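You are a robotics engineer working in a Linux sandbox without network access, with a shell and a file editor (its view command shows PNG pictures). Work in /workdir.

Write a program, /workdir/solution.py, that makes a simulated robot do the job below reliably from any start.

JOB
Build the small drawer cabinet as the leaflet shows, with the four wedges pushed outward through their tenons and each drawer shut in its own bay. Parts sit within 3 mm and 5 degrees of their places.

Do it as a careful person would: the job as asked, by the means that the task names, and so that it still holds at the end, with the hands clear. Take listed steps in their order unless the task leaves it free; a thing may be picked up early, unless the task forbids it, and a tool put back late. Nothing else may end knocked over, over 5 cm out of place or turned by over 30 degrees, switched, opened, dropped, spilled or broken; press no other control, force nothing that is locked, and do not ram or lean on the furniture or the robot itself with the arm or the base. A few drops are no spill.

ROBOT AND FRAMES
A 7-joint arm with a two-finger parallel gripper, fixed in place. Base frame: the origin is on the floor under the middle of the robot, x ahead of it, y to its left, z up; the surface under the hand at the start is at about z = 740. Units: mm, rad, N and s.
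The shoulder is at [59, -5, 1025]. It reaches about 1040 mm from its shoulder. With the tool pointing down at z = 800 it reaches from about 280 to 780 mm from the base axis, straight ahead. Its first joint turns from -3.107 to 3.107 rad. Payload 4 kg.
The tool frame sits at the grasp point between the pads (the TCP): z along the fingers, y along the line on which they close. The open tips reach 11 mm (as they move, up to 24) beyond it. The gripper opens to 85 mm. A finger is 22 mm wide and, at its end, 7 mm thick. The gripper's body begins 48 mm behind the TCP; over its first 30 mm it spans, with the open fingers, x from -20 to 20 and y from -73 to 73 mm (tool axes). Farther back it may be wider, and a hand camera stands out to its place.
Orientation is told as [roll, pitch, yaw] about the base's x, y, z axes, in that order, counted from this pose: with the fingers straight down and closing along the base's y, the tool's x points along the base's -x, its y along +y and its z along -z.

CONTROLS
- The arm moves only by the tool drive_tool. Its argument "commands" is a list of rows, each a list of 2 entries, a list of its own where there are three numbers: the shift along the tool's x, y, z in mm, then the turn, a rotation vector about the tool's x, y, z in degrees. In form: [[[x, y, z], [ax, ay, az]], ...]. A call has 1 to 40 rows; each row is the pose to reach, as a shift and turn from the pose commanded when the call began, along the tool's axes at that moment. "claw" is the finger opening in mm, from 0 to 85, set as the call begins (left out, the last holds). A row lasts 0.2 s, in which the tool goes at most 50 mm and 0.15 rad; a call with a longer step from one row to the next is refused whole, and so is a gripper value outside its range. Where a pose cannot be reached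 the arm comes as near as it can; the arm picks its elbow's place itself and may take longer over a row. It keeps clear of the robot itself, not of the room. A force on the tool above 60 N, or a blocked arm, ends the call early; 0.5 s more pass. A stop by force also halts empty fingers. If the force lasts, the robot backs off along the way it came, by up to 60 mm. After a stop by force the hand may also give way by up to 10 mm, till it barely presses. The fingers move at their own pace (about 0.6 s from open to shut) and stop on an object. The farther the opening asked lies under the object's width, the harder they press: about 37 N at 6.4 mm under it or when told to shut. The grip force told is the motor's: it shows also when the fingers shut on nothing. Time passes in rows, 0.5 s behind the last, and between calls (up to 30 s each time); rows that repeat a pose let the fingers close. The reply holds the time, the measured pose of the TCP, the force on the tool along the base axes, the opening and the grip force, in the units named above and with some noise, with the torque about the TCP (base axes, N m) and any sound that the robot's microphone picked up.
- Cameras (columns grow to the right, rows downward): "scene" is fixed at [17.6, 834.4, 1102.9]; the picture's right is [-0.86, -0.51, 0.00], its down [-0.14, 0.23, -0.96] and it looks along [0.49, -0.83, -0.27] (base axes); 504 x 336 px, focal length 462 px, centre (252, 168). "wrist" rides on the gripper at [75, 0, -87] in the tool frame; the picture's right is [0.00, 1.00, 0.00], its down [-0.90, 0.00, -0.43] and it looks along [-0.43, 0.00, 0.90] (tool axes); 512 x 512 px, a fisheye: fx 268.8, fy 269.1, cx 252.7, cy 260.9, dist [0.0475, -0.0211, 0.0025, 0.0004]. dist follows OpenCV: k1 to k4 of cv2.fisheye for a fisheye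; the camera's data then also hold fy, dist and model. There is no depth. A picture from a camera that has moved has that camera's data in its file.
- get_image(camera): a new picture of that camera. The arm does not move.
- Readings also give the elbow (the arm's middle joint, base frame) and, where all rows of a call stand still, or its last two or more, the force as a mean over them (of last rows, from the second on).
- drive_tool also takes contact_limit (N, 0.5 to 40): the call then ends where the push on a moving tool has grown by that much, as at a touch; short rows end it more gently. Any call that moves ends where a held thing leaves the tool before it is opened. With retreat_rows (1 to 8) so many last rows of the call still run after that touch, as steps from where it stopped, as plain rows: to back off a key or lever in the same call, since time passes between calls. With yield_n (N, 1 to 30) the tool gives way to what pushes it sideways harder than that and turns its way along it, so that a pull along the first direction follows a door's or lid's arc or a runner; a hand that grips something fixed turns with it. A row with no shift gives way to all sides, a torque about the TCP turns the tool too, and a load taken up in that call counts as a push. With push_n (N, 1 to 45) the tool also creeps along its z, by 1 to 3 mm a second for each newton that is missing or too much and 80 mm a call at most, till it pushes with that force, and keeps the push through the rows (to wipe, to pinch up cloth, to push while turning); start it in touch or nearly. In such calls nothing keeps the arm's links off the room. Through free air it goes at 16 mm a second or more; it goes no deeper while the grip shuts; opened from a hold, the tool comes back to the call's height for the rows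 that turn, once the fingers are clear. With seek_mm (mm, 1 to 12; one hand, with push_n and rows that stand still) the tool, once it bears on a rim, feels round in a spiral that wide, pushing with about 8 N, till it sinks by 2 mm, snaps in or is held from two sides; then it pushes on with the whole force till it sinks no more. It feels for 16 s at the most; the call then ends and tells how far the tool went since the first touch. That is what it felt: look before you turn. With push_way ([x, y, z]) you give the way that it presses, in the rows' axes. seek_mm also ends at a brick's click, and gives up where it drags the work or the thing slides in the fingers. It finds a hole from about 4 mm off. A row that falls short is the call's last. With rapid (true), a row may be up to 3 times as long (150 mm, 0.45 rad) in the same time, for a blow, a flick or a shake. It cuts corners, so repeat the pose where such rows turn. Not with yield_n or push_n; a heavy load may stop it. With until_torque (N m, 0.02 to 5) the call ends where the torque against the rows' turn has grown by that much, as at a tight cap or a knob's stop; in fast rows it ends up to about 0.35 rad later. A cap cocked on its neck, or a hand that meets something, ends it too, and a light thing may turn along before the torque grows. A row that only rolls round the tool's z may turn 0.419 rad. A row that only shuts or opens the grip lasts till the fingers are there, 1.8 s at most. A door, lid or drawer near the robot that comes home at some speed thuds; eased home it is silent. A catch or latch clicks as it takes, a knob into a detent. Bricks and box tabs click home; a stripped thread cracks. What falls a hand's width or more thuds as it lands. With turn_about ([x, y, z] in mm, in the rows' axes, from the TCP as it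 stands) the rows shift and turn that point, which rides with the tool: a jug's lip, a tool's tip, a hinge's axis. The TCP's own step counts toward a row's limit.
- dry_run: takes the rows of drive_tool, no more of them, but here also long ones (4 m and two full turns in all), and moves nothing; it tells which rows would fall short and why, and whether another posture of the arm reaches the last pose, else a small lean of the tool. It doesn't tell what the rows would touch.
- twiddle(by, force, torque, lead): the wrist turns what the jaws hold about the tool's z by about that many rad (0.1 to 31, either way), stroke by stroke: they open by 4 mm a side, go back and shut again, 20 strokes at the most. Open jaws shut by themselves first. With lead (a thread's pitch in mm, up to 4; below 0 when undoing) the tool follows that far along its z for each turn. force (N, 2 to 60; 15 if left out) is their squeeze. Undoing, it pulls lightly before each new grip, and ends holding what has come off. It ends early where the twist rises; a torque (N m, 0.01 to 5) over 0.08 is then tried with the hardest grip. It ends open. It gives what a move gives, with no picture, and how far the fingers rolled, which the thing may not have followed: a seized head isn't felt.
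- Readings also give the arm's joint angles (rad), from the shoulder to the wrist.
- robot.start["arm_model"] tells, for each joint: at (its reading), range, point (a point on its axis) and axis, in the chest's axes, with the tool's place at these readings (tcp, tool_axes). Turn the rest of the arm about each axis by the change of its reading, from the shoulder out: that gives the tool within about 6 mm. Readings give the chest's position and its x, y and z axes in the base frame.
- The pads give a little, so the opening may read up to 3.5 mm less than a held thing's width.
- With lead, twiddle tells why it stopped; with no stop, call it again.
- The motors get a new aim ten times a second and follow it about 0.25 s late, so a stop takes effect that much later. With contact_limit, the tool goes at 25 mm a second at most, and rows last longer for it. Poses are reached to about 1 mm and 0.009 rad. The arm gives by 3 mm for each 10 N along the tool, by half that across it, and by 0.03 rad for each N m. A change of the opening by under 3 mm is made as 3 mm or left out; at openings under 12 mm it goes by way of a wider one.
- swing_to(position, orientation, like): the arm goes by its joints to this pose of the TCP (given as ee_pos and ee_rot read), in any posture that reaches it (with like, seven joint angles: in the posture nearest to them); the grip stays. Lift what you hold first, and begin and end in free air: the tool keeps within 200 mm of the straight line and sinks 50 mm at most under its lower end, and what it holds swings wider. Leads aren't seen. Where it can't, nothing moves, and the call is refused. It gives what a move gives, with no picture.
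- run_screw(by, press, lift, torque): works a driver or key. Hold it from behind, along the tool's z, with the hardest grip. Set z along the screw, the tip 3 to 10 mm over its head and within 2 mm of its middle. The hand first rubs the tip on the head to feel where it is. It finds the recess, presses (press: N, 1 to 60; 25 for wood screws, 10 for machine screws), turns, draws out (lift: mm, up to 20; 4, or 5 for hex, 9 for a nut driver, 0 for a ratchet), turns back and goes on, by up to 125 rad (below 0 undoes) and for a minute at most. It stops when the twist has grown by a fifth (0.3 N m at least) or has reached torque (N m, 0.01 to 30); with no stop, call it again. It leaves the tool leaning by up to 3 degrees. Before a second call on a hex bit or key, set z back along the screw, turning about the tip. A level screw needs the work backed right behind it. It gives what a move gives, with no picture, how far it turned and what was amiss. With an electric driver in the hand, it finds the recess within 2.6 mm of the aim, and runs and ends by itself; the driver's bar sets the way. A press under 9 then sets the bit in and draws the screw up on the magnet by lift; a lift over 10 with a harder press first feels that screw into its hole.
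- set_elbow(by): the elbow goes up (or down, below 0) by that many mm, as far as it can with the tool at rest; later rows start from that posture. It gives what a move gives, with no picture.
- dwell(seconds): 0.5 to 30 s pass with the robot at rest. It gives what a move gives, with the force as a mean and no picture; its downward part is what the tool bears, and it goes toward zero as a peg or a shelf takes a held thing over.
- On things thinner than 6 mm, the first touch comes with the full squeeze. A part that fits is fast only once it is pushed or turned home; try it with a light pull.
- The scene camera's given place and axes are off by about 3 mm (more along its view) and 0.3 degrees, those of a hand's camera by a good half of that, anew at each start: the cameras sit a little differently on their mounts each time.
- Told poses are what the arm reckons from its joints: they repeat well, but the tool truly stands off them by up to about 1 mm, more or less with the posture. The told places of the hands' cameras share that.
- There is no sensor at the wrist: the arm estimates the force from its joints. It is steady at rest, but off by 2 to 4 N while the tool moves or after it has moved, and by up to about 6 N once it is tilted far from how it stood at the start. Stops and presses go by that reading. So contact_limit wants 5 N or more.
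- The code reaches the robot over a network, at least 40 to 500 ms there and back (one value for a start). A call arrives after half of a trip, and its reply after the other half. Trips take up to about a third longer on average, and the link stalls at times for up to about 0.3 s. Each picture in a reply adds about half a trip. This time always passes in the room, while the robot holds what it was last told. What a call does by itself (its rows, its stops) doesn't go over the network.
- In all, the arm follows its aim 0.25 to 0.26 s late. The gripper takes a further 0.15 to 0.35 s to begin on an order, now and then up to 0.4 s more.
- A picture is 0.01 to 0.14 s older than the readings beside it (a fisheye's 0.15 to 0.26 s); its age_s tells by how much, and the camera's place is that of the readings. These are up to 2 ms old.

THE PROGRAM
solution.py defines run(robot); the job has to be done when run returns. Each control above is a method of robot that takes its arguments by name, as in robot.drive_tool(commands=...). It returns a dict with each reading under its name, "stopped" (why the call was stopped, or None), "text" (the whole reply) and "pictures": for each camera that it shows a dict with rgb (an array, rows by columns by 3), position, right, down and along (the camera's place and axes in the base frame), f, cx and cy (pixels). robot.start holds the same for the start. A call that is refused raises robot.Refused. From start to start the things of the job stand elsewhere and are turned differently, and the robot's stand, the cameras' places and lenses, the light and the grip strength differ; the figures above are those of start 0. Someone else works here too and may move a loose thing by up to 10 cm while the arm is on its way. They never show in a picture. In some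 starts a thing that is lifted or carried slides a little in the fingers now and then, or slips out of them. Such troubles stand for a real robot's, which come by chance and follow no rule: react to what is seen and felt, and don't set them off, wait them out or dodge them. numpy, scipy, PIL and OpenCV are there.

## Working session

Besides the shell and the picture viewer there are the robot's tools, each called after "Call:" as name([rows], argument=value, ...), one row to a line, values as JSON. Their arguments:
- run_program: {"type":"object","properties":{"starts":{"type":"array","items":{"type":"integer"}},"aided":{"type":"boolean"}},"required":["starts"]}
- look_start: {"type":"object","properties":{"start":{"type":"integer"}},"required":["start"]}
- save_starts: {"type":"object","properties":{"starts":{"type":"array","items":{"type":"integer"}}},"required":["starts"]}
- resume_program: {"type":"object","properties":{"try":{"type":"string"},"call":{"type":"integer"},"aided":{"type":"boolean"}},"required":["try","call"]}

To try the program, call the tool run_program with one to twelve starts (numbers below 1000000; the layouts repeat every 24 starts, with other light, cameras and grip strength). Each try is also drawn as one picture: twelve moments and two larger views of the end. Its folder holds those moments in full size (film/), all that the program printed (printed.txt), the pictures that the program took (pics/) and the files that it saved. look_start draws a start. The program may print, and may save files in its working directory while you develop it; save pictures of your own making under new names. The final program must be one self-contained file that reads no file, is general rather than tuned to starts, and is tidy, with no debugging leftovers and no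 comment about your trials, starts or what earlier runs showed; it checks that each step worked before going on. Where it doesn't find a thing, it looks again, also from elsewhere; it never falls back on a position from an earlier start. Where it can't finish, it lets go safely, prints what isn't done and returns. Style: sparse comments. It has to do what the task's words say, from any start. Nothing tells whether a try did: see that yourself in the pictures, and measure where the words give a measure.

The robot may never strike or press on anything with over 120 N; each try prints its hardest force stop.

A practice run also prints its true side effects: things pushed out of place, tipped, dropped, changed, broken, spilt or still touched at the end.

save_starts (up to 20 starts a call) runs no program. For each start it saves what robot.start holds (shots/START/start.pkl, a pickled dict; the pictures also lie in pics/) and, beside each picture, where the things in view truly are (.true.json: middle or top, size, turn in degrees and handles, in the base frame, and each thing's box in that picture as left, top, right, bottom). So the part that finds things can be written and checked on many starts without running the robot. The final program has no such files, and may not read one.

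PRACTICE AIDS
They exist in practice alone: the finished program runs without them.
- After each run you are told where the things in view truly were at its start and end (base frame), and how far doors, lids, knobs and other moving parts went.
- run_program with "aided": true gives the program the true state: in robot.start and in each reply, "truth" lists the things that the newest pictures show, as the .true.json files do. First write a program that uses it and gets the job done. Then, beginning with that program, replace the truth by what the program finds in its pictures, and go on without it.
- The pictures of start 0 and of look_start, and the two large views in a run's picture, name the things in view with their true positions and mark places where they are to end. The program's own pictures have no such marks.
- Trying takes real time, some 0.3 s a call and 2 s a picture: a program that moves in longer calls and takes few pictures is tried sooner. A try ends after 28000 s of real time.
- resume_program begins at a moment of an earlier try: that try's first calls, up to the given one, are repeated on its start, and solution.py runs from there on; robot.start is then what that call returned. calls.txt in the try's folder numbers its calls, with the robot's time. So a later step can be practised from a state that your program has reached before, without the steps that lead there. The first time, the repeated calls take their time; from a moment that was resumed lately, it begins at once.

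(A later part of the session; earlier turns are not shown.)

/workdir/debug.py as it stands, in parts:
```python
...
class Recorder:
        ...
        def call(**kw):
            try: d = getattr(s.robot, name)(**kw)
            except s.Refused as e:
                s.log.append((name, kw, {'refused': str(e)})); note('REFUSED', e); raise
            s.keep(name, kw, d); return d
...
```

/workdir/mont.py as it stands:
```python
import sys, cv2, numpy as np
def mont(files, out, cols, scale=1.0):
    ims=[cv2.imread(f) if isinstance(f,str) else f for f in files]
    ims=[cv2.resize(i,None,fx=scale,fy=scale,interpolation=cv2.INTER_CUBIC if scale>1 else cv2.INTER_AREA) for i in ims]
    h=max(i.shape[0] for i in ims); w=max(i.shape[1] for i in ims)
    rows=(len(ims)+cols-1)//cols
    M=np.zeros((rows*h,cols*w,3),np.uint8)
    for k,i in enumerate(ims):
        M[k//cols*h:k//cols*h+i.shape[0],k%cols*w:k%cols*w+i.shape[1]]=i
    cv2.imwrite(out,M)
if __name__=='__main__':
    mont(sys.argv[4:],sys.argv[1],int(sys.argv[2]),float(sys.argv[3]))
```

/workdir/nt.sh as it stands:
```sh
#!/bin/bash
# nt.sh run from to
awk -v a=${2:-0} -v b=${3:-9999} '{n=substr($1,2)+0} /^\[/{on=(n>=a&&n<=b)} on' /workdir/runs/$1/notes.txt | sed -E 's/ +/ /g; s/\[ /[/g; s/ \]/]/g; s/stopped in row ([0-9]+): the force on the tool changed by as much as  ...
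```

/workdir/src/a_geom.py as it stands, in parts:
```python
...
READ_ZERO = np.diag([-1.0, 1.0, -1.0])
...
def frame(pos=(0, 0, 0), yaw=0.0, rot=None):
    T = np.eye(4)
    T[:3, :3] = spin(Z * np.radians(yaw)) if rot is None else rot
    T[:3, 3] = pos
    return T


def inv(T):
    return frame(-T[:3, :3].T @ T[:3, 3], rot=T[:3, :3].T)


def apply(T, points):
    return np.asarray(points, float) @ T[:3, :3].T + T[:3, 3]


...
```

Call:
run_program(starts=[0,2,3,5,6,7,8,9], aided=true)

```text
start 0: the program ran to its end; ended at 1013 s after 448 calls; force stops 0; side effects: none; picture: runs/022_start0/film.png
truly, at the start (base frame, mm): cabinet plinth middle [522.0, -30.0, 752.0], turned -90.0 degrees; left cabinet side middle [574.0, 382.0, 850.0], turned -90.0 degrees; right cabinet side middle [574.0, 332.0, 850.0], turned -90.0 degrees; white back panel middle [647.0, -30.0, 822.0], turned -90.0 degrees; brown divider middle [574.0, 280.0, 775.0], turned -90.0 degrees; brown divider middle [574.0, 236.0, 775.0], turned -90.0 degrees; brown divider middle [574.0, 192.0, 775.0], turned -90.0 degrees; brown divider middle [574.0, 148.0, 775.0], turned -90.0 degrees; lipped shelf middle [433.0, -275.0, 751.0], turned 92.0 degrees; lipped shelf middle [548.0, -369.0, 751.0], turned 88.0 degrees; crested top board middle [662.0, -288.0, 769.0], turned -91.0 degrees; dark wedge middle [410.0, 36.0, 748.0], turned 96.0 degrees; dark wedge middle [725.0, 121.0, 748.0], turned -51.0 degrees; dark wedge middle [395.0, -30.0, 748.0], turned 23.0 degrees; dark wedge middle [600.0, -9.0, 748.0], turned -88.0 degrees; blue drawer middle [474.0, 407.0, 760.0], turned 176.0 degrees
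truly, at the end (base frame, mm): cabinet plinth middle [502.0, -56.0, 752.0], turned -50.0 degrees; left cabinet side middle [434.0, 25.0, 851.0], turned -50.0 degrees; right cabinet side middle [569.0, -136.0, 851.0], turned -50.0 degrees; white back panel middle [531.0, -32.0, 840.0], turned -50.0 degrees; crested top board middle [502.0, -56.0, 945.0], turned -50.0 degrees; dark wedge middle [582.0, -121.0, 936.0], turned -50.0 degrees; dark wedge middle [451.0, 36.0, 936.0], turned 130.0 degrees; dark wedge middle [420.0, 10.0, 936.0], turned 130.0 degrees; blue drawer middle [474.0, 411.0, 760.0], turned 176.0 degrees; red drawer middle [415.0, 269.0, 760.0], turned 77.0 degrees; yellow drawer middle [438.0, 172.0, 760.0], turned -94.0 degrees; door catch carton middle [472.0, 565.0, 748.0], turned -6.0 degrees; polish tin middle [597.0, 565.0, 748.0], turned -100.0 degrees
:3, :3] @ side)
  File "solution.py", line 1324, in watch
    raise Trouble(f'no view of the {thing.kind}')
<run_path>.Trouble: no view of the plinth

start 2: the program ran to its end; ended at 227 s after 99 calls; force stops 0; side effects: kc back is still touched; picture: runs/022_start2/film.png
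truly, at the start (base frame, mm): cabinet plinth middle [532.0, 277.0, 752.0], turned -45.0 degrees; left cabinet side middle [277.0, 605.0, 850.0], turned -45.0 degrees; right cabinet side middle [313.0, 570.0, 850.0], turned -45.0 degrees; white back panel middle [620.0, 366.0, 822.0], turned -45.0 degrees; brown divider middle [349.0, 533.0, 775.0], turned -45.0 degrees; brown divider middle [380.0, 502.0, 775.0], turned -45.0 degrees; brown divider middle [412.0, 471.0, 775.0], turned -45.0 degrees; brown divider middle [443.0, 440.0, 775.0], turned -45.0 degrees; lipped shelf middle [711.0, -64.0, 751.0], turned 127.0 degrees; lipped shelf middle [723.0, 97.0, 751.0], turned -45.0 degrees; crested top board middle [859.0, 125.0, 769.0], turned -45.0 degrees; dark wedge middle [575.0, 348.0, 748.0], turned 139.0 degrees; dark wedge middle [614.0, 67.0, 748.0], turned -20.0 degrees; dark wedge middle [428.0, 225.0, 748.0], turned -27.0 degrees; dark wedge middle [507.0, 120.0, 748.0], turned -35.0 degrees; blue drawer middle [166.0, 554.0, 760.0], turned -148.0 degrees
truly, at the end (base frame, mm): cabinet plinth middle [532.0, 277.0, 752.0], turned -45.0 degrees; left cabinet side middle [457.0, 351.0, 850.0], turned -45.0 degrees; right cabinet side middle [606.0, 203.0, 850.0], turned -45.0 degrees; white back panel middle [609.0, 372.0, 844.0], turned -45.0 degrees; brown divider middle [349.0, 533.0, 775.0], turned -45.0 degrees; brown divider middle [380.0, 502.0, 775.0], turned -45.0 degrees; brown divider middle [412.0, 471.0, 775.0], turned -45.0 degrees; brown divider middle [443.0, 440.0, 775.0], turned -45.0 degrees; lipped shelf middle [711.0, -64.0, 751.0], turned 127.0 degrees; lipped shelf middle [723.0, 97.0, 751.0], turned -45.0 degrees; crested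 top board middle [859.0, 125.0, 769.0], turned -45.0 degrees; dark wedge middle [575.0, 348.0, 748.0], turned 139.0 degrees; dark wedge middle [614.0, 67.0, 748.0], turned -20.0 degrees; dark wedge middle [428.0, 225.0, 748.0], turned -27.0 degrees; dark wedge middle [507.0, 120.0, 748.0], turned -35.0 degrees; blue drawer middle [166.0, 554.0, 760.0], turned -148.0 degrees
^^^^^^^^^^^^^^^^^^^^^^^^^^^
  File "solution.py", line 1286, in go
    raise Trouble('the arm finds no way')
<run_path>.Trouble: the arm finds no way

start 3: the program ran to its end; ended at 118 s after 56 calls; force stops 0; side effects: none; picture: runs/022_start3/film.png
truly, at the start (base frame, mm): cabinet plinth middle [583.0, 216.0, 752.0], turned -46.0 degrees; left cabinet side middle [312.0, 499.0, 850.0], turned -45.0 degrees; right cabinet side middle [348.0, 464.0, 850.0], turned -45.0 degrees; white back panel middle [655.0, 260.0, 822.0], turned -45.0 degrees; brown divider middle [385.0, 427.0, 775.0], turned -45.0 degrees; brown divider middle [416.0, 396.0, 775.0], turned -45.0 degrees; brown divider middle [447.0, 365.0, 775.0], turned -45.0 degrees; brown divider middle [478.0, 334.0, 775.0], turned -45.0 degrees; lipped shelf middle [758.0, -166.0, 751.0], turned 146.0 degrees; lipped shelf middle [794.0, -5.0, 751.0], turned -43.0 degrees; crested top board middle [917.0, 78.0, 769.0], turned -38.0 degrees; dark wedge middle [542.0, 83.0, 748.0], turned 149.0 degrees; dark wedge middle [473.0, 72.0, 748.0], turned -84.0 degrees; dark wedge middle [636.0, -69.0, 748.0], turned 147.0 degrees; blue drawer middle [204.0, 362.0, 760.0], turned 154.0 degrees; red drawer middle [301.0, 320.0, 760.0], turned -35.0 degrees
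truly, at the end (base frame, mm): cabinet plinth middle [583.0, 216.0, 752.0], turned -46.0 degrees; left cabinet side middle [312.0, 499.0, 850.0], turned -45.0 degrees; right cabinet side middle [348.0, 464.0, 850.0], turned -45.0 degrees; white back panel middle [655.0, 260.0, 822.0], turned -45.0 degrees; brown divider middle [385.0, 427.0, 775.0], turned -45.0 degrees; brown divider middle [416.0, 396.0, 775.0], turned -45.0 degrees; brown divider middle [447.0, 365.0, 775.0], turned -45.0 degrees; brown divider middle [478.0, 334.0, 775.0], turned -45.0 degrees; lipped shelf middle [758.0, -166.0, 751.0], turned 146.0 degrees; lipped shelf middle [794.0, -5.0, 751.0], turned -43.0 degrees; crested top board middle [917.0, 78.0, 769.0], turned -38.0 degrees; dark wedge middle [542.0, 83.0, 748.0], turned 149.0 degrees; dark wedge middle [473.0, 72.0, 748.0], turned -84.0 degrees; dark wedge middle [773.0, 278.0, 748.0], turned -38.0 degrees; dark wedge middle [636.0, -69.0, 748.0], turned 147.0 degrees; blue drawer middle [204.0, 362.0, 760.0], turned 154.0 degrees
^^^^^^^^^^^^^^^^^^^
  File "solution.py", line 1367, in hunt
    raise Trouble('not found: ' + ', '.join(kinds))
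<run_path>.Trouble: not found: shelf

start 5: the program ran to its end; ended at 701 s after 334 calls; force stops 0; side effects: none; picture: runs/022_start5/film.png
truly, at the start (base frame, mm): cabinet plinth middle [583.0, 243.0, 752.0], turned -61.0 degrees; left cabinet side middle [313.0, 570.0, 850.0], turned -45.0 degrees; right cabinet side middle [348.0, 535.0, 850.0], turned -45.0 degrees; white back panel middle [655.0, 330.0, 822.0], turned -45.0 degrees; brown divider middle [385.0, 498.0, 775.0], turned -45.0 degrees; brown divider middle [416.0, 467.0, 775.0], turned -45.0 degrees; brown divider middle [447.0, 436.0, 775.0], turned -45.0 degrees; brown divider middle [478.0, 404.0, 775.0], turned -45.0 degrees; lipped shelf middle [703.0, -20.0, 751.0], turned -45.0 degrees; lipped shelf middle [769.0, 52.0, 751.0], turned -45.0 degrees; crested top board middle [899.0, 91.0, 769.0], turned -42.0 degrees; dark wedge middle [524.0, 44.0, 748.0], turned -38.0 degrees; dark wedge middle [502.0, 123.0, 748.0], turned -68.0 degrees; dark wedge middle [430.0, 218.0, 748.0], turned -113.0 degrees; blue drawer middle [191.0, 566.0, 760.0], turned 49.0 degrees; red drawer middle [256.0, 440.0, 760.0], turned -101.0 degrees
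truly, at the end (base frame, mm): cabinet plinth middle [584.0, 243.0, 752.0], turned -60.0 degrees; left cabinet side middle [532.0, 335.0, 851.0], turned -60.0 degrees; right cabinet side middle [637.0, 152.0, 851.0], turned -60.0 degrees; brown divider middle [583.0, 242.0, 891.0], turned -60.0 degrees; brown divider middle [582.0, 242.0, 836.0], turned -60.0 degrees; brown divider middle [565.0, 272.0, 781.0], turned -60.0 degrees; brown divider middle [599.0, 212.0, 781.0], turned -60.0 degrees; lipped shelf middle [579.0, 240.0, 873.0], turned -60.0 degrees; lipped shelf middle [580.0, 241.0, 818.0], turned -60.0 degrees; crested top board middle [585.0, 244.0, 945.0], turned 120.0 degrees; dark wedge middle [730.0, 338.0, 748.0], turned 102.0 degrees; blue drawer middle [191.0, 566.0, 760.0], turned 49.0 degrees; red drawer middle [256.0, 440.0, 760.0], turned -101.0 degrees; yellow drawer middle [357.0, 336.0, 760.0], turned -156.0 degrees; cabinet leaflet middle [1051.0, 265.0, 873.0], turned -48.0 degrees
e 1567, in fetch
    raise Trouble(f'there is no way to bring the {thing.kind} nearer')
<run_path>.Trouble: there is no way to bring the wedge nearer

start 6: the program ran to its end; ended at 364 s after 164 calls; force stops 0; side effects: none; picture: runs/022_start6/film.png
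truly, at the start (base frame, mm): cabinet plinth middle [551.0, 256.0, 752.0], turned -38.0 degrees; left cabinet side middle [277.0, 605.0, 850.0], turned -45.0 degrees; right cabinet side middle [313.0, 570.0, 850.0], turned -45.0 degrees; white back panel middle [620.0, 366.0, 822.0], turned -45.0 degrees; brown divider middle [349.0, 533.0, 775.0], turned -45.0 degrees; brown divider middle [380.0, 502.0, 775.0], turned -45.0 degrees; brown divider middle [412.0, 471.0, 775.0], turned -45.0 degrees; brown divider middle [443.0, 440.0, 775.0], turned -45.0 degrees; lipped shelf middle [651.0, -1.0, 751.0], turned -47.0 degrees; lipped shelf middle [784.0, 36.0, 751.0], turned -33.0 degrees; crested top board middle [890.0, 128.0, 769.0], turned 135.0 degrees; dark wedge middle [569.0, 515.0, 748.0], turned 108.0 degrees; dark wedge middle [514.0, 121.0, 748.0], turned -58.0 degrees; dark wedge middle [435.0, 210.0, 748.0], turned 128.0 degrees; blue drawer middle [155.0, 532.0, 760.0], turned -87.0 degrees; red drawer middle [286.0, 425.0, 760.0], turned -40.0 degrees
truly, at the end (base frame, mm): cabinet plinth middle [551.0, 256.0, 752.0], turned -38.0 degrees; left cabinet side middle [468.0, 321.0, 850.0], turned -38.0 degrees; right cabinet side middle [634.0, 192.0, 850.0], turned -38.0 degrees; white back panel middle [574.0, 286.0, 840.0], turned -38.0 degrees; brown divider middle [349.0, 533.0, 775.0], turned -45.0 degrees; brown divider middle [550.0, 255.0, 836.0], turned -38.0 degrees; brown divider middle [522.0, 275.0, 781.0], turned -38.0 degrees; brown divider middle [577.0, 233.0, 781.0], turned -37.0 degrees; lipped shelf middle [548.0, 252.0, 817.0], turned -38.0 degrees; lipped shelf middle [777.0, 35.0, 751.0], turned -35.0 degrees; crested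 top board middle [890.0, 128.0, 769.0], turned 135.0 degrees; dark wedge middle [569.0, 515.0, 748.0], turned 108.0 degrees; dark wedge middle [514.0, 121.0, 748.0], turned -58.0 degrees; dark wedge middle [435.0, 210.0, 748.0], turned 128.0 degrees; dark wedge middle [670.0, 412.0, 748.0], turned -167.0 degrees; blue drawer middle [155.0, 532.0, 760.0], turned -87.0 degrees
~~~~~~~~~~~~^^
  File "solution.py", line 1809, in recover
    raise Failure(f'the {thing.kind} has fallen')
<run_path>.Failure: the shelf has fallen

start 7: the program ran to its end; ended at 1084 s after 509 calls; force stops 0; side effects: none; picture: runs/022_start7/film.png
truly, at the start (base frame, mm): cabinet plinth middle [301.0, 314.0, 752.0], turned 141.0 degrees; left cabinet side middle [65.0, 676.0, 850.0], turned -45.0 degrees; right cabinet side middle [100.0, 641.0, 850.0], turned -45.0 degrees; white back panel middle [408.0, 436.0, 822.0], turned -45.0 degrees; brown divider middle [137.0, 604.0, 775.0], turned -45.0 degrees; brown divider middle [168.0, 573.0, 775.0], turned -45.0 degrees; brown divider middle [199.0, 542.0, 775.0], turned -45.0 degrees; brown divider middle [230.0, 511.0, 775.0], turned -45.0 degrees; lipped shelf middle [460.0, 72.0, 751.0], turned -46.0 degrees; lipped shelf middle [536.0, 162.0, 751.0], turned -49.0 degrees; crested top board middle [651.0, 246.0, 769.0], turned -53.0 degrees; dark wedge middle [141.0, 409.0, 748.0], turned -104.0 degrees; dark wedge middle [47.0, 404.0, 748.0], turned 132.0 degrees; dark wedge middle [200.0, 278.0, 748.0], turned -28.0 degrees; dark wedge middle [451.0, 293.0, 748.0], turned -34.0 degrees; blue drawer middle [-99.0, 601.0, 760.0], turned -110.0 degrees
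truly, at the end (base frame, mm): cabinet plinth middle [277.0, 281.0, 752.0], turned 157.0 degrees; left cabinet side middle [374.0, 241.0, 850.0], turned 157.0 degrees; right cabinet side middle [179.0, 321.0, 851.0], turned 158.0 degrees; brown divider middle [279.0, 286.0, 891.0], turned 157.0 degrees; brown divider middle [278.0, 283.0, 836.0], turned 157.0 degrees; brown divider middle [246.0, 297.0, 781.0], turned 157.0 degrees; lipped shelf middle [280.0, 289.0, 873.0], turned 157.0 degrees; lipped shelf middle [279.0, 286.0, 818.0], turned 158.0 degrees; crested top board middle [277.0, 282.0, 945.0], turned -22.0 degrees; dark wedge middle [177.0, 301.0, 936.0], turned 158.0 degrees; dark wedge middle [363.0, 225.0, 936.0], turned -23.0 degrees; dark wedge middle [191.0, 338.0, 936.0], turned 157.0 degrees; dark wedge middle [377.0, 262.0, 936.0], turned -23.0 degrees; blue drawer middle [345.0, 267.0, 784.0], turned 157.0 degrees; red drawer middle [283.0, 293.0, 784.0], turned 157.0 degrees; yellow drawer middle [217.0, 320.0, 784.0], turned 157.0 degrees

start 8: the program ran to its end; ended at 77 s after 27 calls; force stops 0; side effects: kc wedge0 on the floor; picture: runs/022_start8/film.png
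truly, at the start (base frame, mm): cabinet plinth middle [568.0, 248.0, 752.0], turned -47.0 degrees; left cabinet side middle [312.0, 570.0, 850.0], turned -45.0 degrees; right cabinet side middle [348.0, 535.0, 850.0], turned -45.0 degrees; white back panel middle [655.0, 330.0, 822.0], turned -45.0 degrees; brown divider middle [385.0, 498.0, 775.0], turned -45.0 degrees; brown divider middle [416.0, 467.0, 775.0], turned -45.0 degrees; brown divider middle [447.0, 436.0, 775.0], turned -45.0 degrees; brown divider middle [478.0, 405.0, 775.0], turned -45.0 degrees; lipped shelf middle [693.0, -12.0, 751.0], turned -49.0 degrees; lipped shelf middle [775.0, 62.0, 751.0], turned -41.0 degrees; crested top board middle [886.0, 170.0, 769.0], turned -62.0 degrees; dark wedge middle [423.0, 253.0, 748.0], turned -149.0 degrees; dark wedge middle [621.0, -47.0, 748.0], turned 115.0 degrees; dark wedge middle [541.0, 139.0, 748.0], turned 99.0 degrees; dark wedge middle [498.0, 93.0, 748.0], turned -53.0 degrees; blue drawer middle [169.0, 549.0, 760.0], turned -114.0 degrees
truly, at the end (base frame, mm): cabinet plinth middle [568.0, 248.0, 752.0], turned -47.0 degrees; left cabinet side middle [312.0, 570.0, 850.0], turned -45.0 degrees; right cabinet side middle [348.0, 535.0, 850.0], turned -45.0 degrees; white back panel middle [655.0, 330.0, 822.0], turned -45.0 degrees; brown divider middle [385.0, 498.0, 775.0], turned -45.0 degrees; brown divider middle [416.0, 467.0, 775.0], turned -45.0 degrees; brown divider middle [447.0, 436.0, 775.0], turned -45.0 degrees; brown divider middle [478.0, 405.0, 775.0], turned -45.0 degrees; lipped shelf middle [693.0, -12.0, 751.0], turned -49.0 degrees; lipped shelf middle [775.0, 62.0, 751.0], turned -41.0 degrees; crested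 top board middle [886.0, 170.0, 769.0], turned -62.0 degrees; dark wedge middle [99.0, 111.0, 108.0], turned 82.0 degrees; dark wedge middle [621.0, -47.0, 748.0], turned 115.0 degrees; dark wedge middle [541.0, 139.0, 748.0], turned 99.0 degrees; dark wedge middle [498.0, 93.0, 748.0], turned -53.0 degrees; blue drawer middle [169.0, 549.0, 760.0], turned -114.0 degrees
~~~~~~~~~~~~^^
  File "solution.py", line 1809, in recover
    raise Failure(f'the {thing.kind} has fallen')
<run_path>.Failure: the wedge has fallen

start 9: the program ran to its end; ended at 319 s after 138 calls; force stops 0; side effects: kc side1 is still touched; picture: runs/022_start9/film.png
truly, at the start (base frame, mm): cabinet plinth middle [506.0, 314.0, 752.0], turned -44.0 degrees; left cabinet side middle [242.0, 641.0, 850.0], turned -45.0 degrees; right cabinet side middle [277.0, 605.0, 850.0], turned -45.0 degrees; white back panel middle [585.0, 401.0, 822.0], turned -45.0 degrees; brown divider middle [314.0, 569.0, 775.0], turned -45.0 degrees; brown divider middle [345.0, 537.0, 775.0], turned -45.0 degrees; brown divider middle [376.0, 506.0, 775.0], turned -45.0 degrees; brown divider middle [407.0, 475.0, 775.0], turned -45.0 degrees; lipped shelf middle [626.0, 35.0, 751.0], turned -34.0 degrees; lipped shelf middle [714.0, 130.0, 751.0], turned -40.0 degrees; crested top board middle [776.0, 244.0, 769.0], turned -46.0 degrees; dark wedge middle [171.0, 523.0, 748.0], turned -133.0 degrees; dark wedge middle [480.0, 189.0, 748.0], turned 85.0 degrees; dark wedge middle [203.0, 430.0, 748.0], turned 81.0 degrees; dark wedge middle [420.0, 269.0, 748.0], turned 100.0 degrees; blue drawer middle [405.0, 692.0, 760.0], turned 4.0 degrees
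truly, at the end (base frame, mm): cabinet plinth middle [506.0, 314.0, 752.0], turned -44.0 degrees; left cabinet side middle [431.0, 387.0, 850.0], turned -44.0 degrees; right cabinet side middle [583.0, 239.0, 851.0], turned -44.0 degrees; white back panel middle [532.0, 341.0, 840.0], turned -44.0 degrees; brown divider middle [314.0, 569.0, 775.0], turned -45.0 degrees; brown divider middle [345.0, 537.0, 775.0], turned -45.0 degrees; brown divider middle [376.0, 506.0, 775.0], turned -45.0 degrees; brown divider middle [528.0, 286.0, 785.0], turned -44.0 degrees; lipped shelf middle [626.0, 35.0, 751.0], turned -34.0 degrees; lipped shelf middle [714.0, 130.0, 751.0], turned -40.0 degrees; crested top board middle [776.0, 244.0, 769.0], turned -46.0 degrees; dark wedge middle [171.0, 523.0, 748.0], turned -133.0 degrees; dark wedge middle [480.0, 189.0, 748.0], turned 85.0 degrees; dark wedge middle [203.0, 430.0, 748.0], turned 81.0 degrees; dark wedge middle [420.0, 269.0, 748.0], turned 100.0 degrees; blue drawer middle [405.0, 692.0, 760.0], turned 4.0 degrees
.py", line 1456, in take
    raise Trouble(f'something is in the way of the {thing.kind}')
<run_path>.Trouble: something is in the way of the divider
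```

```bash
cd /workdir && ./r fin.py runs/022_*; ./r ev.py runs/022_* | tr -s ' \n' ' ' | sed 's/022_/\n022_/g' | cut -c1-900; echo; for s in 0 2 3 5 6 7 8 9; do echo "== $s"; grep -E 'TROUBLE|no route|REFUSED|SLID|REDO|wall|height' runs/022_start$s/notes.txt | sed -E 's/ +/ /g' | cut -c1-130 | head -14; done
```

```text
022_start0 14 wedge:-2,0,1 wedge:-2,-0,1 | unseen []
022_start2 2  | unseen []
022_start3 0  | unseen []
022_start5 13 back:-1,1,0 lower sh:-0,2,0 top:-0,1,1 wedge:-1,1,1 | unseen []
022_start6 7  | unseen []
022_start7 16 right si:1,1,1 upper sh:0,-3,1 upper di:0,-3,1 wedge:-1,1,1 wedge:-0,-2,1 wedge:0,1,1 wedge:2,-2,1 | unseen []
022_start8 0  | unseen []
022_start9 3 right si:2,-0,0 | unseen []

022_start0 24 carries slide white back panel call 130 carry 6 +5 [ 0.1 -0.9 -0.2] tilt 0>2 slide lipped shelf call 234 carry 11 +9 touch [-0.2 2.4 0.3] tilt 0>0 
022_start2 4 carries slide white back panel call 67 carry 3 +5 [ 0.6 0.1 -0.2] tilt 0>2 slide white back panel call 98 carry 4 +9 [20. -6. 31.8] tilt 2>4 slide white back panel call 99 carry 4 +10 [0.3 5.8 0.6] tilt 4>0 slide white back panel call 100 carry 4 +11 [-0.8 -2.2 -1.9] tilt 0>1 
022_start3 0 carries 
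022_start5 16 carries slide white back panel call 66 carry 3 +5 [-0.2 0.7 0.5] tilt 0>2 slide brown divider call 89 carry 4 +7 touch [ 0.6 -0.6 -0.9] tilt 0>4 
022_start6 8 carries slide right cabinet side call 28 carry 1 +2 [-0.1 -0.8 7.1] tilt 0>0 slide white back panel call 67 carry 3 +5 [ 0.3 -0.1 0.7] tilt 0>2 OUT lipped shelf call 165 carry 8 z 835 
022_start7 24 carries slide white back panel call 82 carry 3 +5 [-0.8 0.4 0.7] tilt 0>2 slide lipped shelf call 137 carry 6 +3 [-2.1 0.6 -0.6] tilt 0>0 slide lipped shelf call 190 carry 8 +8 touch [-2.1 0.5 0.7] tilt 0>1 slide red drawer call 423 carry 22 +2 [-2.5 -0.6 -0.1] tilt 0>0 
022_start8 1 carries OUT dark wedge call 28 carry 1 z 926 
022_start9 4 carries slide white back panel call 67 carry 3 +5 [ 0.5 -0.7 -0.1] tilt 0>2 slide brown divider call 86 carry 4 +2 [-1.8 0.4 1.7] tilt 0>3 

== 0
[18 34] height 739.1682029194076
[404 867] no route [475.25 430.86 816.22 180. 24. 86.47] [-2.25 -0.76 -2.97 1.5 -0.15 0.9 -0.41]
[404 867] TROUBLE the arm finds no way ~~~~~~~^^^^^^^^^^^^^^^^^^^^^^^^^^^^^^^^^^^^^^^^^^^^^^^^^^^^^^^^^^^^^^^^^^^^^^^^
[416 908] no route [ 359.37 -85.14 803.6 -180. 24. -140.04] [-2.13 -1.23 -2.58 0.56 -0.23 1.73 0.78]
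[417 915] TROUBLE the arm finds no way ~~~~~~~^^^^^^^^^^^^^^^^^^^^^^^^^^^^^^^^^^^^^^^^^^^^^^^^^^^^^^^^^^^^^
[436 967] no route [ 359.11 -85.84 803.6 180. 24. -140. ] [-2.16 -1.22 -2.75 0.56 -0.09 1.72 0.73]
[436 967] TROUBLE the arm finds no way ~~~~~~~^^^^^^^^^^^^^^^^^^^^^^^^^^^^^^^^^^^^^^^^^^^^^^^^^^^^^^^^^^^^^
[449 1013] no route [475.31 434.11 816.22 180. 24. 86.28] [-2.35 -0.74 -3.04 1.53 -0.09 0.88 0.12]
[449 1013] TROUBLE the arm finds no way ~~~~~~~^^^^^^^^^^^^^^^^^^^^^^^^^^^^^^^^^^^^^^^^^^^^^^^^^^^^^^^^^^^^^^^^^^^^^^^^
[449 1013] wall 1054 cpu 178
== 2
[18 32] height 739.1854303230791
[75 171] TROUBLE the cabinet is not where it was ~~~~~~~~~~~~~~~~^^^^^^^^^^^
[95 213] SLID
[97 216] TROUBLE the back has slid in the fingers ~~~~~~~~~~~^^^^^^^^^^^^^^^^^^^^^^^^^^^^^^^^^^^^
[98 219] no route [596.11 384.91 912.5 178.74 14.9 134.52] [0.77 0.92 0.09 0.82 0.2 1.36 1.59]
[100 227] wall 226 cpu 20
== 3
[18 32] height 739.6584897442916
[57 117] wall 128 cpu 19
== 5
[18 32] height 738.8848074489382
[200 428] TROUBLE the top has moved ~~~~~~~~~^^^^^^^^^^^^^
[308 642] TROUBLE there is no way to bring the wedge nearer ~~~~~~~~~~^^^^^^^^^^^^^^^^^^^
[314 660] TROUBLE there is no way to bring the wedge nearer ~~~~~~~~~~^^^^^^^^^^^^^^^^^^^
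[321 680] TROUBLE there is no way to bring the wedge nearer ~~~~~~~~~~^^^^^^^^^^^^^^^^^^^
[328 690] TROUBLE there is no way to bring the wedge nearer ~~~~~~~~~~^^^^^^^^^^^^^^^^^^^
[335 701] TROUBLE there is no way to bring the wedge nearer ~~~~~~~~~~^^^^^^^^^^^^^^^^^^^
[335 701] wall 703 cpu 56
== 6
[18 29] height 738.8068212453154
[94 199] TROUBLE no view of the divider view = self.watch(thing, 250, earlier, side=cabinet.T[:3, :3] @ side)
[165 364] TROUBLE the shelf has slipped out ~~~~~~~~~~~~~~~^^
[165 364] wall 378 cpu 50
== 7
[18 29] height 738.5455895856587
[171 352] TROUBLE the shelf has moved ~~~~~~~~~^^^^^^^^^^^^^
[296 625] no route [514.15 304.6 811. 180. -52. 135.12] [ 1.57 0.47 -0.53 2.19 0.96 1.39 -2.78]
[298 628] REFUSED it found no way there; nothing moved
[407 883] REDO
[455 986] no route [ 82.34 441.25 816.22 -180. 24. -131.93] [ 1.47 0.3 -0.03 2.06 -0.05 0.4 -3.02]
[510 1084] wall 1285 cpu 159
== 8
[18 28] height 739.178836943233
[28 76] TROUBLE the arm was stopped on its way ~~~~~~~~~~^^^^^^^^^^^^^^^^^^
[28 76] wall 100 cpu 26
== 9
[18 30] height 739.1017706941453
[98 206] REDO
[100 211] TROUBLE something is in the way of the divider ~~~~~~~~~^^^^^^^^^^^^^
[108 236] REDO
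[111 244] TROUBLE something is in the way of the divider ~~~~~~~~~^^^^^^^^^^^^^
[119 266] REDO
[121 272] TROUBLE something is in the way of the divider ~~~~~~~~~^^^^^^^^^^^^^
[128 290] REDO
[130 294] TROUBLE something is in the way of the divider ~~~~~~~~~^^^^^^^^^^^^^
[137 312] REDO
[139 318] TROUBLE something is in the way of the divider ~~~~~~~~~^^^^^^^^^^^^^
[139 318] wall 324 cpu 41
```

```bash
cd /workdir && cat > tmp/slip.py <<'E'
from dev import *
for run in sys.argv[1:]:
    L=pickle.load(open(f'runs/{run}/log.pkl','rb')); 
    for i,(n,kw,d) in enumerate(L):
        if 'left the tool' in str(d.get('stopped')):
            print(run)
            for j in range(i-4,min(i+2,len(L))):
                n,kw,d=L[j]
                if 'ee_pos' in d: print(' ',j+1,n,len(kw.get('commands',[])),kw.get('claw'),'t',d['clock'],d['ee_pos'],d['finger_gap'],d['grasp_force'],d['stopped'], [l for l in d['text'].split('\n') if 'heard' in l])
            n,kw,d=L[i]; print([(t['name'],t['centre'],t['yaw'],t['tilt']) for t in d['truth'] if t['tilt']>3 or t['centre'][2]<700])
            print(np.array([c[0] for c in kw['commands']]).round()[:14].tolist())
E
./r tmp/slip.py 022_start6 022_start8 016_start6; W=200 ./nt.sh 022_start8 19 30 | tail -8
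```

```text
022_start6
  161 drive_tool 12 20.0 t 358.0 [753.7, 12.7, 814.5] 20.0 0.1 None []
  163 drive_tool 10 None t 360.9 [753.6, 13.0, 774.7] 20.0 0.1 None []
  164 drive_tool 1 0.0 t 362.3 [753.6, 12.9, 774.9] 5.5 19.2 None []
  165 drive_tool 9 None t 364.4 [754.2, 12.2, 834.7] 0.0 16.1 stopped in row 8: the held thing left the tool; the commanded pose is now the measured one []
[]
[[0.0, 0.0, -2.0], [0.0, 0.0, -7.0], [0.0, 0.0, -13.0], [0.0, 0.0, -20.0], [0.0, 0.0, -33.0], [0.0, 0.0, -47.0], [0.0, 0.0, -56.0], [0.0, 0.0, -60.0], [0.0, 0.0, -60.0]]
022_start8
  24 drive_tool 10 None t 65.3 [442.3, 264.5, 768.4] 24.0 0.2 None []
  25 drive_tool 1 0.0 t 66.5 [442.3, 264.7, 768.8] 10.0 36.8 None []
  26 drive_tool 9 None t 68.8 [442.5, 264.9, 828.6] 10.0 36.6 None []
  27 set_elbow 0 None t 70.0 [442.4, 265.0, 828.7] 10.0 36.7 None []
  28 drive_tool 39 None t 76.5 [411.4, 214.1, 925.6] 0.0 30.1 stopped in row 29: the held thing left the tool; the commanded pose is now the measured one ['heard: thud']
[('dark wedge', [112.0, 117.0, 204.0], -172.0, 113)]
[[5.0, -0.0, -2.0], [14.0, -1.0, -7.0], [28.0, -1.0, -14.0], [41.0, -2.0, -21.0], [55.0, -2.0, -28.0], [69.0, -3.0, -35.0], [83.0, -4.0, -42.0], [96.0, -4.0, -49.0], [110.0, -5.0, -56.0], [124.0, -5.0, -63.0], [122.0, -7.0, -64.0], [120.0, -8.0, -65.0], [119.0, -9.0, -66.0], [117.0, -10.0, -67.0]]
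016_start6
  131 drive_tool 11 None t 262.9 [379.6, 501.1, 792.3] 22.0 0.1 None []
  132 drive_tool 1 0.0 t 264.2 [379.6, 501.3, 792.6] 8.7 19.7 None []
  133 drive_tool 9 None t 266.6 [379.7, 501.6, 852.6] 8.7 19.7 None []
  134 drive_tool 27 None t 269.9 [417.2, 423.6, 1028.6] 0.0 15.8 stopped in row 11: the held thing left the tool; the commanded pose is now the measured one ['heard: thud']
[('brown divider', [515.0, 576.0, 779.0], -44.0, 98)]
[[0.0, 0.0, -10.0], [0.0, 0.0, -29.0], [0.0, 0.0, -59.0], [0.0, 0.0, -88.0], [0.0, 0.0, -118.0], [0.0, 0.0, -147.0], [0.0, 0.0, -177.0], [-8.0, 28.0, -177.0], [-17.0, 55.0, -177.0], [-28.0, 82.0, -177.0], [-40.0, 107.0, -177.0], [-53.0, 131.0, -177.0], [-67.0, 153.0, -177.0], [-82.0, 175.0, -177.0]]
 try: plain_run(REC)
 builder.work()
 self.insist(self.lay_out)
 self.recover()
 raise Failure(f'the {thing.kind} has fallen')
<run_path>.Failure: the wedge has fallen

[28 76] wall 100 cpu 26
```

```bash
cd /workdir && W=230 ./nt.sh 022_start2 60 100 | grep -v follow | cut -c1-230
```

```text
[62 140] gripped back gap 5.9 off [-0.72 0.44 -0.25 -0.1 -0.09 0.18] F [0.4 0.4 -0.6]
[66 146] held back 0.74 0.57 92 [1 0.15 0 0.15 -0 0.06] [0 0.21 0 0.18 -0 0.03] err [-1.1 -0.1 -0.7] 0 t0 nominal err [-1.8 0.6 -0.8] 0 t0
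[66 146] cabinet 0.69 0.69 488 [0.83 0.28 -0.21 -0.12] [0.86 0.27 -0.15] err [-1.4 0.4 -0.2] 0 t0
[68 148] held back 0.68 0.53 92 [0.97 0.04 0 0.1 -0 0.04] [0 0.04 0 0.11 -0 -0.01] err [-0.8 -0.6 -0.8] 0 t2 nominal err [-1.5 0.1 -0.7] 0 t2
[68 148] cabinet 0.73 0.73 380 [0.66 0.03 -0.11 -0.11] [0.73 0.02 -0.14] err [-1.8 0.4 -0.1] 0 t0
[68 148] foot 0 -13.5 19.4 21.7 1.5 0.26 -12.0 0.26
[69 150] ready back [0.16 0.89 -0.21 -0.03 -0.18 -0.17] F [0.9 0.6 -3.3]
[71 154] held back 0.68 0.52 84 [1.12 0.02 0 0.1 -0 0.02] [0 0.05 0 0.12 -0 -0.02] err [-1.1 -0.2 -1.2] 0 t0 nominal err [-1.8 0.7 -1.2] 0 t0
[71 154] cabinet 0.74 0.74 456 [0.46 0.19 -0.05 -0.03] [0.47 0.19 -0.03] err [-1.8 0.6 -0.] 0 t0
[71 154] pushed True F [0.6 -0.7 -2.] missing [0.28 0.1 0.63] lean [0.31 -0.23 0.08] err [-1.1 -0.2 -1.2] 0 t0
[73 162] held back 0.54 0.54 28 [0 -0.04 -0 0.01 0 0.04] [0 -0.04 -0 0.01 0 0.04] err [-1.6 0.8 -0.9] 0 t0 nominal err [-1.6 0.9 -0.9] 0 t0
[73 162] cabinet 0.29 0.29 191 [0.25 0 -0.11 0.02] [0.27 0.03 0.03] err [-2.1 0.6 -0.1] 0 t0
[75 171] TROUBLE the cabinet is not where it was ~~~~~~~~~~~~~~~~^^^^^^^^^^^
[77 173] held back 0.74 0.57 92 [1.02 0.08 0 0.1 -0 0.06] [-0 0.05 0 0.11 0 -0.] err [-0.4 0.4 -0.8] 1 t0 nominal err [-1.1 1.1 -0.8] 0 t0
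[83 188] overlook 0.56 1044 [0.61 -0.28 0.06] err [-2 0.2 0.] 0 t0
[85 192] == back [-29.26 0 121.46 3.14 -0.26] 22 0
[89 205] gripped back gap 5.9 off [-0.36 0.26 0.04 -0.03 0.17 0.13] F [-0.6 0.6 0.6]
[93 211] held back 0.2 0.2 92 [0.06 -0.1 0 0.01 -0 0.01] [-0 -0.09 0 0.01 -0 0.01] true? nominal true?
[93 211] cabinet 0.63 0.63 466 [-0.16 0.4 -0.1 -0.08] [-0.18 0.46 -0.12] err [-1.8 0.6 -0.1] 0 t0
[95 213] held back 0.22 0.22 92 [-0.19 -0.14 0 -0.04 0 0.] [-0 -0.12 -0 -0.02 0 0.] true? nominal true?
[95 213] cabinet 0.66 0.66 362 [-0.36 0.25 -0.04 -0.12] [-0.42 0.3 -0.18] err [-2.1 0.6 -0.] 0 t0
[95 213] foot 0 -16.0 3.4 17.5 2.0 0.26 -14.0 0.26
[95 213] SLID
[97 216] TROUBLE the back has slid in the fingers ~~~~~~~~~~~^^^^^^^^^^^^^^^^^^^^^^^^^^^^^^^^^^^^
[98 219] stop None off 13.1 0.4 [-2 -0.2 12.6] [0.77 0.92 0.09 0.82 0.2 1.36 1.59]
[98 219] no route [596.11 384.91 912.5 178.74 14.9 134.52] [0.77 0.92 0.09 0.82 0.2 1.36 1.59]
[99 223] stop None off 12.0 0.1 [1.4 1.6 -1.4] [0.83 0.29 0.04 1.15 0.25 1.7 1.59]
[100 227] stop None off 11.5 0.1 [-3.3 -0.6 14.7] [0.77 0.93 0.09 0.82 0.19 1.36 1.59]
[100 227] Traceback (most recent call last):
 return step(*args)
 self.put_in(seat, turn, self.bring(seat, turn))
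 raise Trouble(f'the {seat.name} has slid in the fingers')
<run_path>.Trouble: the back has slid in the fingers

During handling of the above exception, another exception occurred:

Traceback (most recent call last):
<run_path>.Trouble: the arm finds no way

[100 227] wall 226 cpu 20
```

```bash
cd /workdir && cat > tr.py <<'E'
"""tr.py run name from to: the true pose of a thing in the tool's frame, call by call."""
from dev import *
run,name,a,b=sys.argv[1:5]; L=pickle.load(open(f'runs/{run}/log.pkl','rb')); tool=None
for i,(n,kw,d) in enumerate(L):
    if 'ee_pos' in d: tool=frame(d['ee_pos'],rot=Rotation.from_euler('xyz',d['ee_rot']).as_matrix()@READ_ZERO)
    if int(a)<=i+1<=int(b) and n!='get_image' and 'ee_pos' in d:
        ts=[t for t in d.get('truth',[]) if name in t['name']]; t=min(ts,key=lambda t:np.linalg.norm(t['centre']-tool[:3,3])) if ts else None
        print(i+1,n[:5],len(kw.get('commands',[])),kw.get('claw',''),kw.get('contact_limit',''),'t%.1f'%d['clock'],np.round(d['ee_pos']),'gap',d['finger_gap'],d['grasp_force'],'F',d['force'],t and (apply(inv(tool),t['centre']).round(1).tolist(),t['centre'],t['yaw'],t['tilt']),(d['stopped'] or '')[:40])
E
./r tr.py 022_start2 'back panel' 86 100; ./r tr.py 022_start6 'shelf' 160 165;
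```

```text
86 drive 20 22.0  t197.6 [523. 460. 876.] gap 22.0 0.0 F [-2.1, 2.2, -0.4] ([-115.8, -0.2, 86.7], [618.0, 365.0, 822.0], -45.0, 1) 
88 drive 24  12.0 t203.6 [596. 385. 868.] gap 22.0 0.0 F [-1.0, 0.3, 0.6] ([-17.0, 0.3, 51.5], [618.0, 365.0, 822.0], -45.0, 1) 
89 drive 1 0.0  t205.3 [596. 385. 868.] gap 5.9 20.4 F [-0.6, 0.6, 0.6] ([-16.9, 0.2, 51.5], [618.0, 365.0, 822.0], -45.0, 2) 
91 drive 9   t208.2 [596. 386. 928.] gap 5.9 20.3 F [2.0, -0.5, -3.3] ([2.8, 0.0, 88.0], [611.0, 373.0, 842.0], -45.0, 1) 
92 drive 8   t210.6 [ 544.  332. 1049.] gap 5.9 20.7 F [-1.6, 1.2, -2.6] ([2.3, -0.1, 88.6], [558.0, 318.0, 963.0], -45.0, 1) 
94 drive 4   t212.7 [ 538.  322. 1045.] gap 5.9 20.0 F [-0.4, 0.7, -3.2] ([2.9, 0.6, 87.9], [550.0, 311.0, 959.0], -45.0, 1) 
96 drive 4   t214.8 [ 537.  322. 1046.] gap 5.9 20.4 F [-0.6, 0.6, -3.7] ([2.6, 0.9, 88.4], [550.0, 310.0, 959.0], -45.0, 1) 
97 drive 4   t216.4 [ 546.  331. 1051.] gap 5.9 20.0 F [-1.2, -0.9, -2.2] ([2.6, 1.2, 88.4], [559.0, 320.0, 964.0], -45.0, 1) 
98 drive 8   t218.8 [598. 385. 925.] gap 7.1 21.0 F [-2.0, -0.2, 12.6] ([3.1, -5.8, 83.3], [609.0, 369.0, 844.0], -46.0, 4) 
99 drive 16   t222.8 [ 417.  256. 1168.] gap 5.9 19.7 F [1.4, 1.6, -1.4] ([3.4, 0.0, 84.0], [430.0, 243.0, 1086.0], -45.0, 0) 
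100 drive 16   t226.9 [596. 385. 924.] gap 6.5 20.1 F [-3.3, -0.6, 14.7] ([2.7, -2.2, 82.0], [609.0, 372.0, 844.0], -45.0, 1) 
161 drive 12 20.0  t358.0 [754.  13. 814.] gap 20.0 0.1 F [0.1, 0.0, 0.9] ([13.1, -36.0, 63.4], [784.0, 36.0, 751.0], -33.0, 0) 
163 drive 10  12.0 t360.9 [754.  13. 775.] gap 20.0 0.1 F [1.6, -1.1, 1.6] ([13.0, -35.7, 23.9], [784.0, 36.0, 751.0], -33.0, 0) 
164 drive 1 0.0  t362.3 [754.  13. 775.] gap 5.5 19.2 F [0.5, -0.7, 2.1] ([12.4, -36.7, 23.0], [784.0, 37.0, 752.0], -33.0, 0) 
165 drive 9   t364.4 [754.  12. 835.] gap 0.0 16.1 F [3.1, -0.8, -2.1] ([6.6, -31.2, 83.8], [777.0, 35.0, 751.0], -35.0, 0) stopped in row 8: the held thing left th
```

```bash
cd /workdir && grep -h elbow runs/022_start0/notes.txt | sed -E 's/ +/ /g' | cut -c1-170 | awk 'NR<=3 || NR%4==0' | head -20; grep -c elbow runs/022_*/notes.txt; grep -h -A0 gripped runs/022_start{0,2,6,7}/notes.txt | head -0; cat > tmp/t.py <<'E'
from dev import *
for run in sorted(glob.glob('runs/022_*')):
    L=pickle.load(open(f'{run}/log.pkl','rb')); print(run,[(round(d['finger_gap']),round(d['grasp_force'])) for n,kw,d in L if kw.get('claw')==0 and len(kw['commands'])==1][:11])
L=pickle.load(open(f'runs/022_start0/log.pkl','rb')); q0=None
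for i,(n,kw,d) in enumerate(L):
    if 'joint angles' in d:
        q=np.array(d['joint angles'])
        if q0 is not None and q0[1]*q[1]<0: print(i+1,n,q0,q,d['ee_pos'])
        q0=q
E
./r tmp/t.py
```

```text
[42 97] elbow 76 0 [-0.97 0.86 -1.03 2.01 0.42 0.75 1.45] [-0.34 0.57 -0.04 2.04 -0.54 0.8 2.42] [ 0.18 0.21 -0.19 0.19 -0.02 0.08]
[49 114] elbow 142 9 [ 0.95 1.3 1.36 1.29 -0.93 1.15 -0.84] [ 0.61 0.96 0.4 1.27 0.14 0.89 -1.51] [ 0.38 -0.12 -0.26 0.19 -0.19 0.05]
[57 141] elbow 29 10 [ 0.52 0.75 0.73 1.85 -0.28 1.1 -2.4 ] [ 0.34 0.68 0.45 1.85 -0.1 1.06 -2.6 ] [-0.46 0.11 -0.16 0.03 -0.19 -0.06]
[64 155] elbow 17 9 [-0.49 1.09 0.54 1. -0.16 1.43 -2.26] [-0.54 1.07 0.41 1. -0.06 1.42 -2.32] [ 0.18 0.45 0.64 -0.06 -0.02 0.17]
[157 364] elbow 30 8 [-1.08 0.7 -0.71 2.06 -0.35 0.33 1.56] [-0.86 0.6 -0.37 2.07 -0.86 0.46 2.03] [-0.11 -0.43 0.07 -0.17 0.17 0.17]
[201 454] elbow 19 9 [-1.4 0.6 -0.62 1.94 -0.46 0.89 2.09] [-1.28 0.56 -0.44 1.95 -0.57 0.94 2.19] [ 0.12 0.13 0.11 -0.04 0.05 0.02]
[329 710] elbow 171 171 [ 0.94 0.96 1.9 1.73 -0.91 1.74 -3.06] [ 0.94 0.96 1.9 1.73 -0.91 1.74 -3.06] [ 0.03 0.24 -0.16 -0.16 -0.23 -0.1 ]
[370 799] elbow 16 0 [-0.25 0.82 -0.47 1.45 0.41 0.96 1.29] [-0.01 0.76 -0.04 1.47 0.04 0.91 1.57] [ 0.1 -0.08 -0.2 -0.11 0.06 -0.14]
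[416 908] elbow 16 16 [-2.12 -1.24 -2.57 0.55 -0.25 1.74 0.78] [-2.13 -1.23 -2.58 0.56 -0.23 1.73 0.78] [ 0.25 -0.24 -0.31 0.02 -0.18 0.04]
[430 955] elbow 116 9 [-1.79 -1.07 -1.91 1.51 -1.03 1.3 0.78] [-2.2 -0.76 -2.79 1.52 -0.31 0.91 0.29] [ 0.44 0.1 -0.5 0.14 0.09 0.06]
[449 1013] elbow 113 1 [-1.8 -1.07 -1.92 1.5 -1.02 1.3 0.78] [-2.35 -0.74 -3.04 1.53 -0.09 0.88 0.12] [ 0.26 -0.04 0.12 0.09 0.03 -0.05]
runs/022_start0/notes.txt:32
runs/022_start2/notes.txt:2
runs/022_start3/notes.txt:9
runs/022_start5/notes.txt:17
runs/022_start6/notes.txt:7
runs/022_start7/notes.txt:12
runs/022_start8/notes.txt:2
runs/022_start9/notes.txt:10
runs/022_start0 [(10, 36), (10, 37), (59, 37), (66, 36), (66, 37), (6, 36), (9, 37), (9, 37), (6, 36), (9, 37), (6, 36)]
runs/022_start2 [(66, 21), (66, 21), (6, 20), (6, 20)]
runs/022_start3 []
runs/022_start5 [(66, 24), (66, 24), (6, 23), (9, 24), (9, 24), (6, 23), (9, 24), (6, 22), (9, 24), (12, 23), (10, 24)]
runs/022_start6 [(66, 20), (66, 19), (6, 19), (9, 20), (9, 20), (6, 19), (9, 20), (6, 19)]
runs/022_start7 [(66, 28), (66, 29), (6, 28), (9, 29), (9, 28), (6, 27), (9, 29), (6, 27), (9, 29), (12, 29), (10, 29)]
runs/022_start8 [(10, 37)]
runs/022_start9 [(66, 30), (66, 31), (6, 30), (9, 31)]
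116 drive_tool [ 0.46  0.24  0.5   1.83 -0.13  1.1  -0.78] [ 0.56 -0.03  0.7   2.04 -0.28  0.88 -2.26] [425.8, 18.9, 1019.2]
118 drive_tool [ 0.56 -0.03  0.7   2.04 -0.28  0.88 -2.26] [ 0.27  0.87  0.62  0.96 -0.47  1.44 -1.91] [676.5, 15.5, 938.8]
238 drive_tool [ 0.23  0.36  0.58  1.84 -0.22  1.   -0.43] [ 0.82 -0.39  1.55  2.42 -0.54  0.5   1.62] [368.4, -113.3, 965.9]
241 drive_tool [ 0.81 -0.2   1.7   2.42 -0.83  0.67  1.96] [ 0.64  0.73  0.24  1.51 -0.19  0.92  0.15] [523.8, 252.7, 836.5]
330 drive_tool [ 0.94  0.96  1.9   1.73 -0.91  1.74 -3.06] [ 0.51 -0.49  1.01  2.34 -0.31  0.78  1.31] [335.5, -44.7, 1028.2]
334 drive_tool [ 0.04 -0.27  0.8   2.34 -0.62  0.94  1.72] [-0.65  1.    0.58  1.12 -0.58  1.5  -0.14] [424.7, -384.6, 825.9]
400 drive_tool [-0.31  0.22 -0.37  1.78  0.09  1.15  2.18] [-1.06 -0.2   0.09  2.35 -0.73  1.2   2.05] [300.7, -63.1, 1027.9]
405 drive_tool [-2.25 -0.76 -2.97  1.5  -0.15  0.9  -0.41] [-2.08  0.66 -1.6   2.39  0.24  0.35  0.8 ] [371.1, -110.4, 951.1]
408 drive_tool [-1.91  0.24 -1.07  2.39 -0.89  0.59  2.01] [-1.71 -1.26 -1.62  1.48 -1.26  1.55  0.29] [416.5, 393.6, 823.0]
425 drive_tool [-2.17 -1.22 -2.79  0.59 -0.06  1.68  0.71] [-2.06  0.45 -1.4   2.39 -0.5   0.41  1.59] [372.0, -110.6, 950.0]
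428 drive_tool [-1.89  0.24 -1.04  2.39 -0.9   0.6   2.02] [-1.79 -1.07 -1.91  1.51 -1.03  1.3   0.78] [431.6, 368.5, 822.2]
444 drive_tool [-2.17 -1.23 -2.8   0.58 -0.06  1.68  0.71] [-2.06  0.45 -1.4   2.38 -0.48  0.41  1.57] [372.3, -110.8, 950.7]
447 drive_tool [-1.88  0.24 -1.03  2.39 -0.89  0.61  2.02] [-1.8  -1.07 -1.92  1.5  -1.02  1.3   0.78] [432.5, 369.9, 822.7]
```

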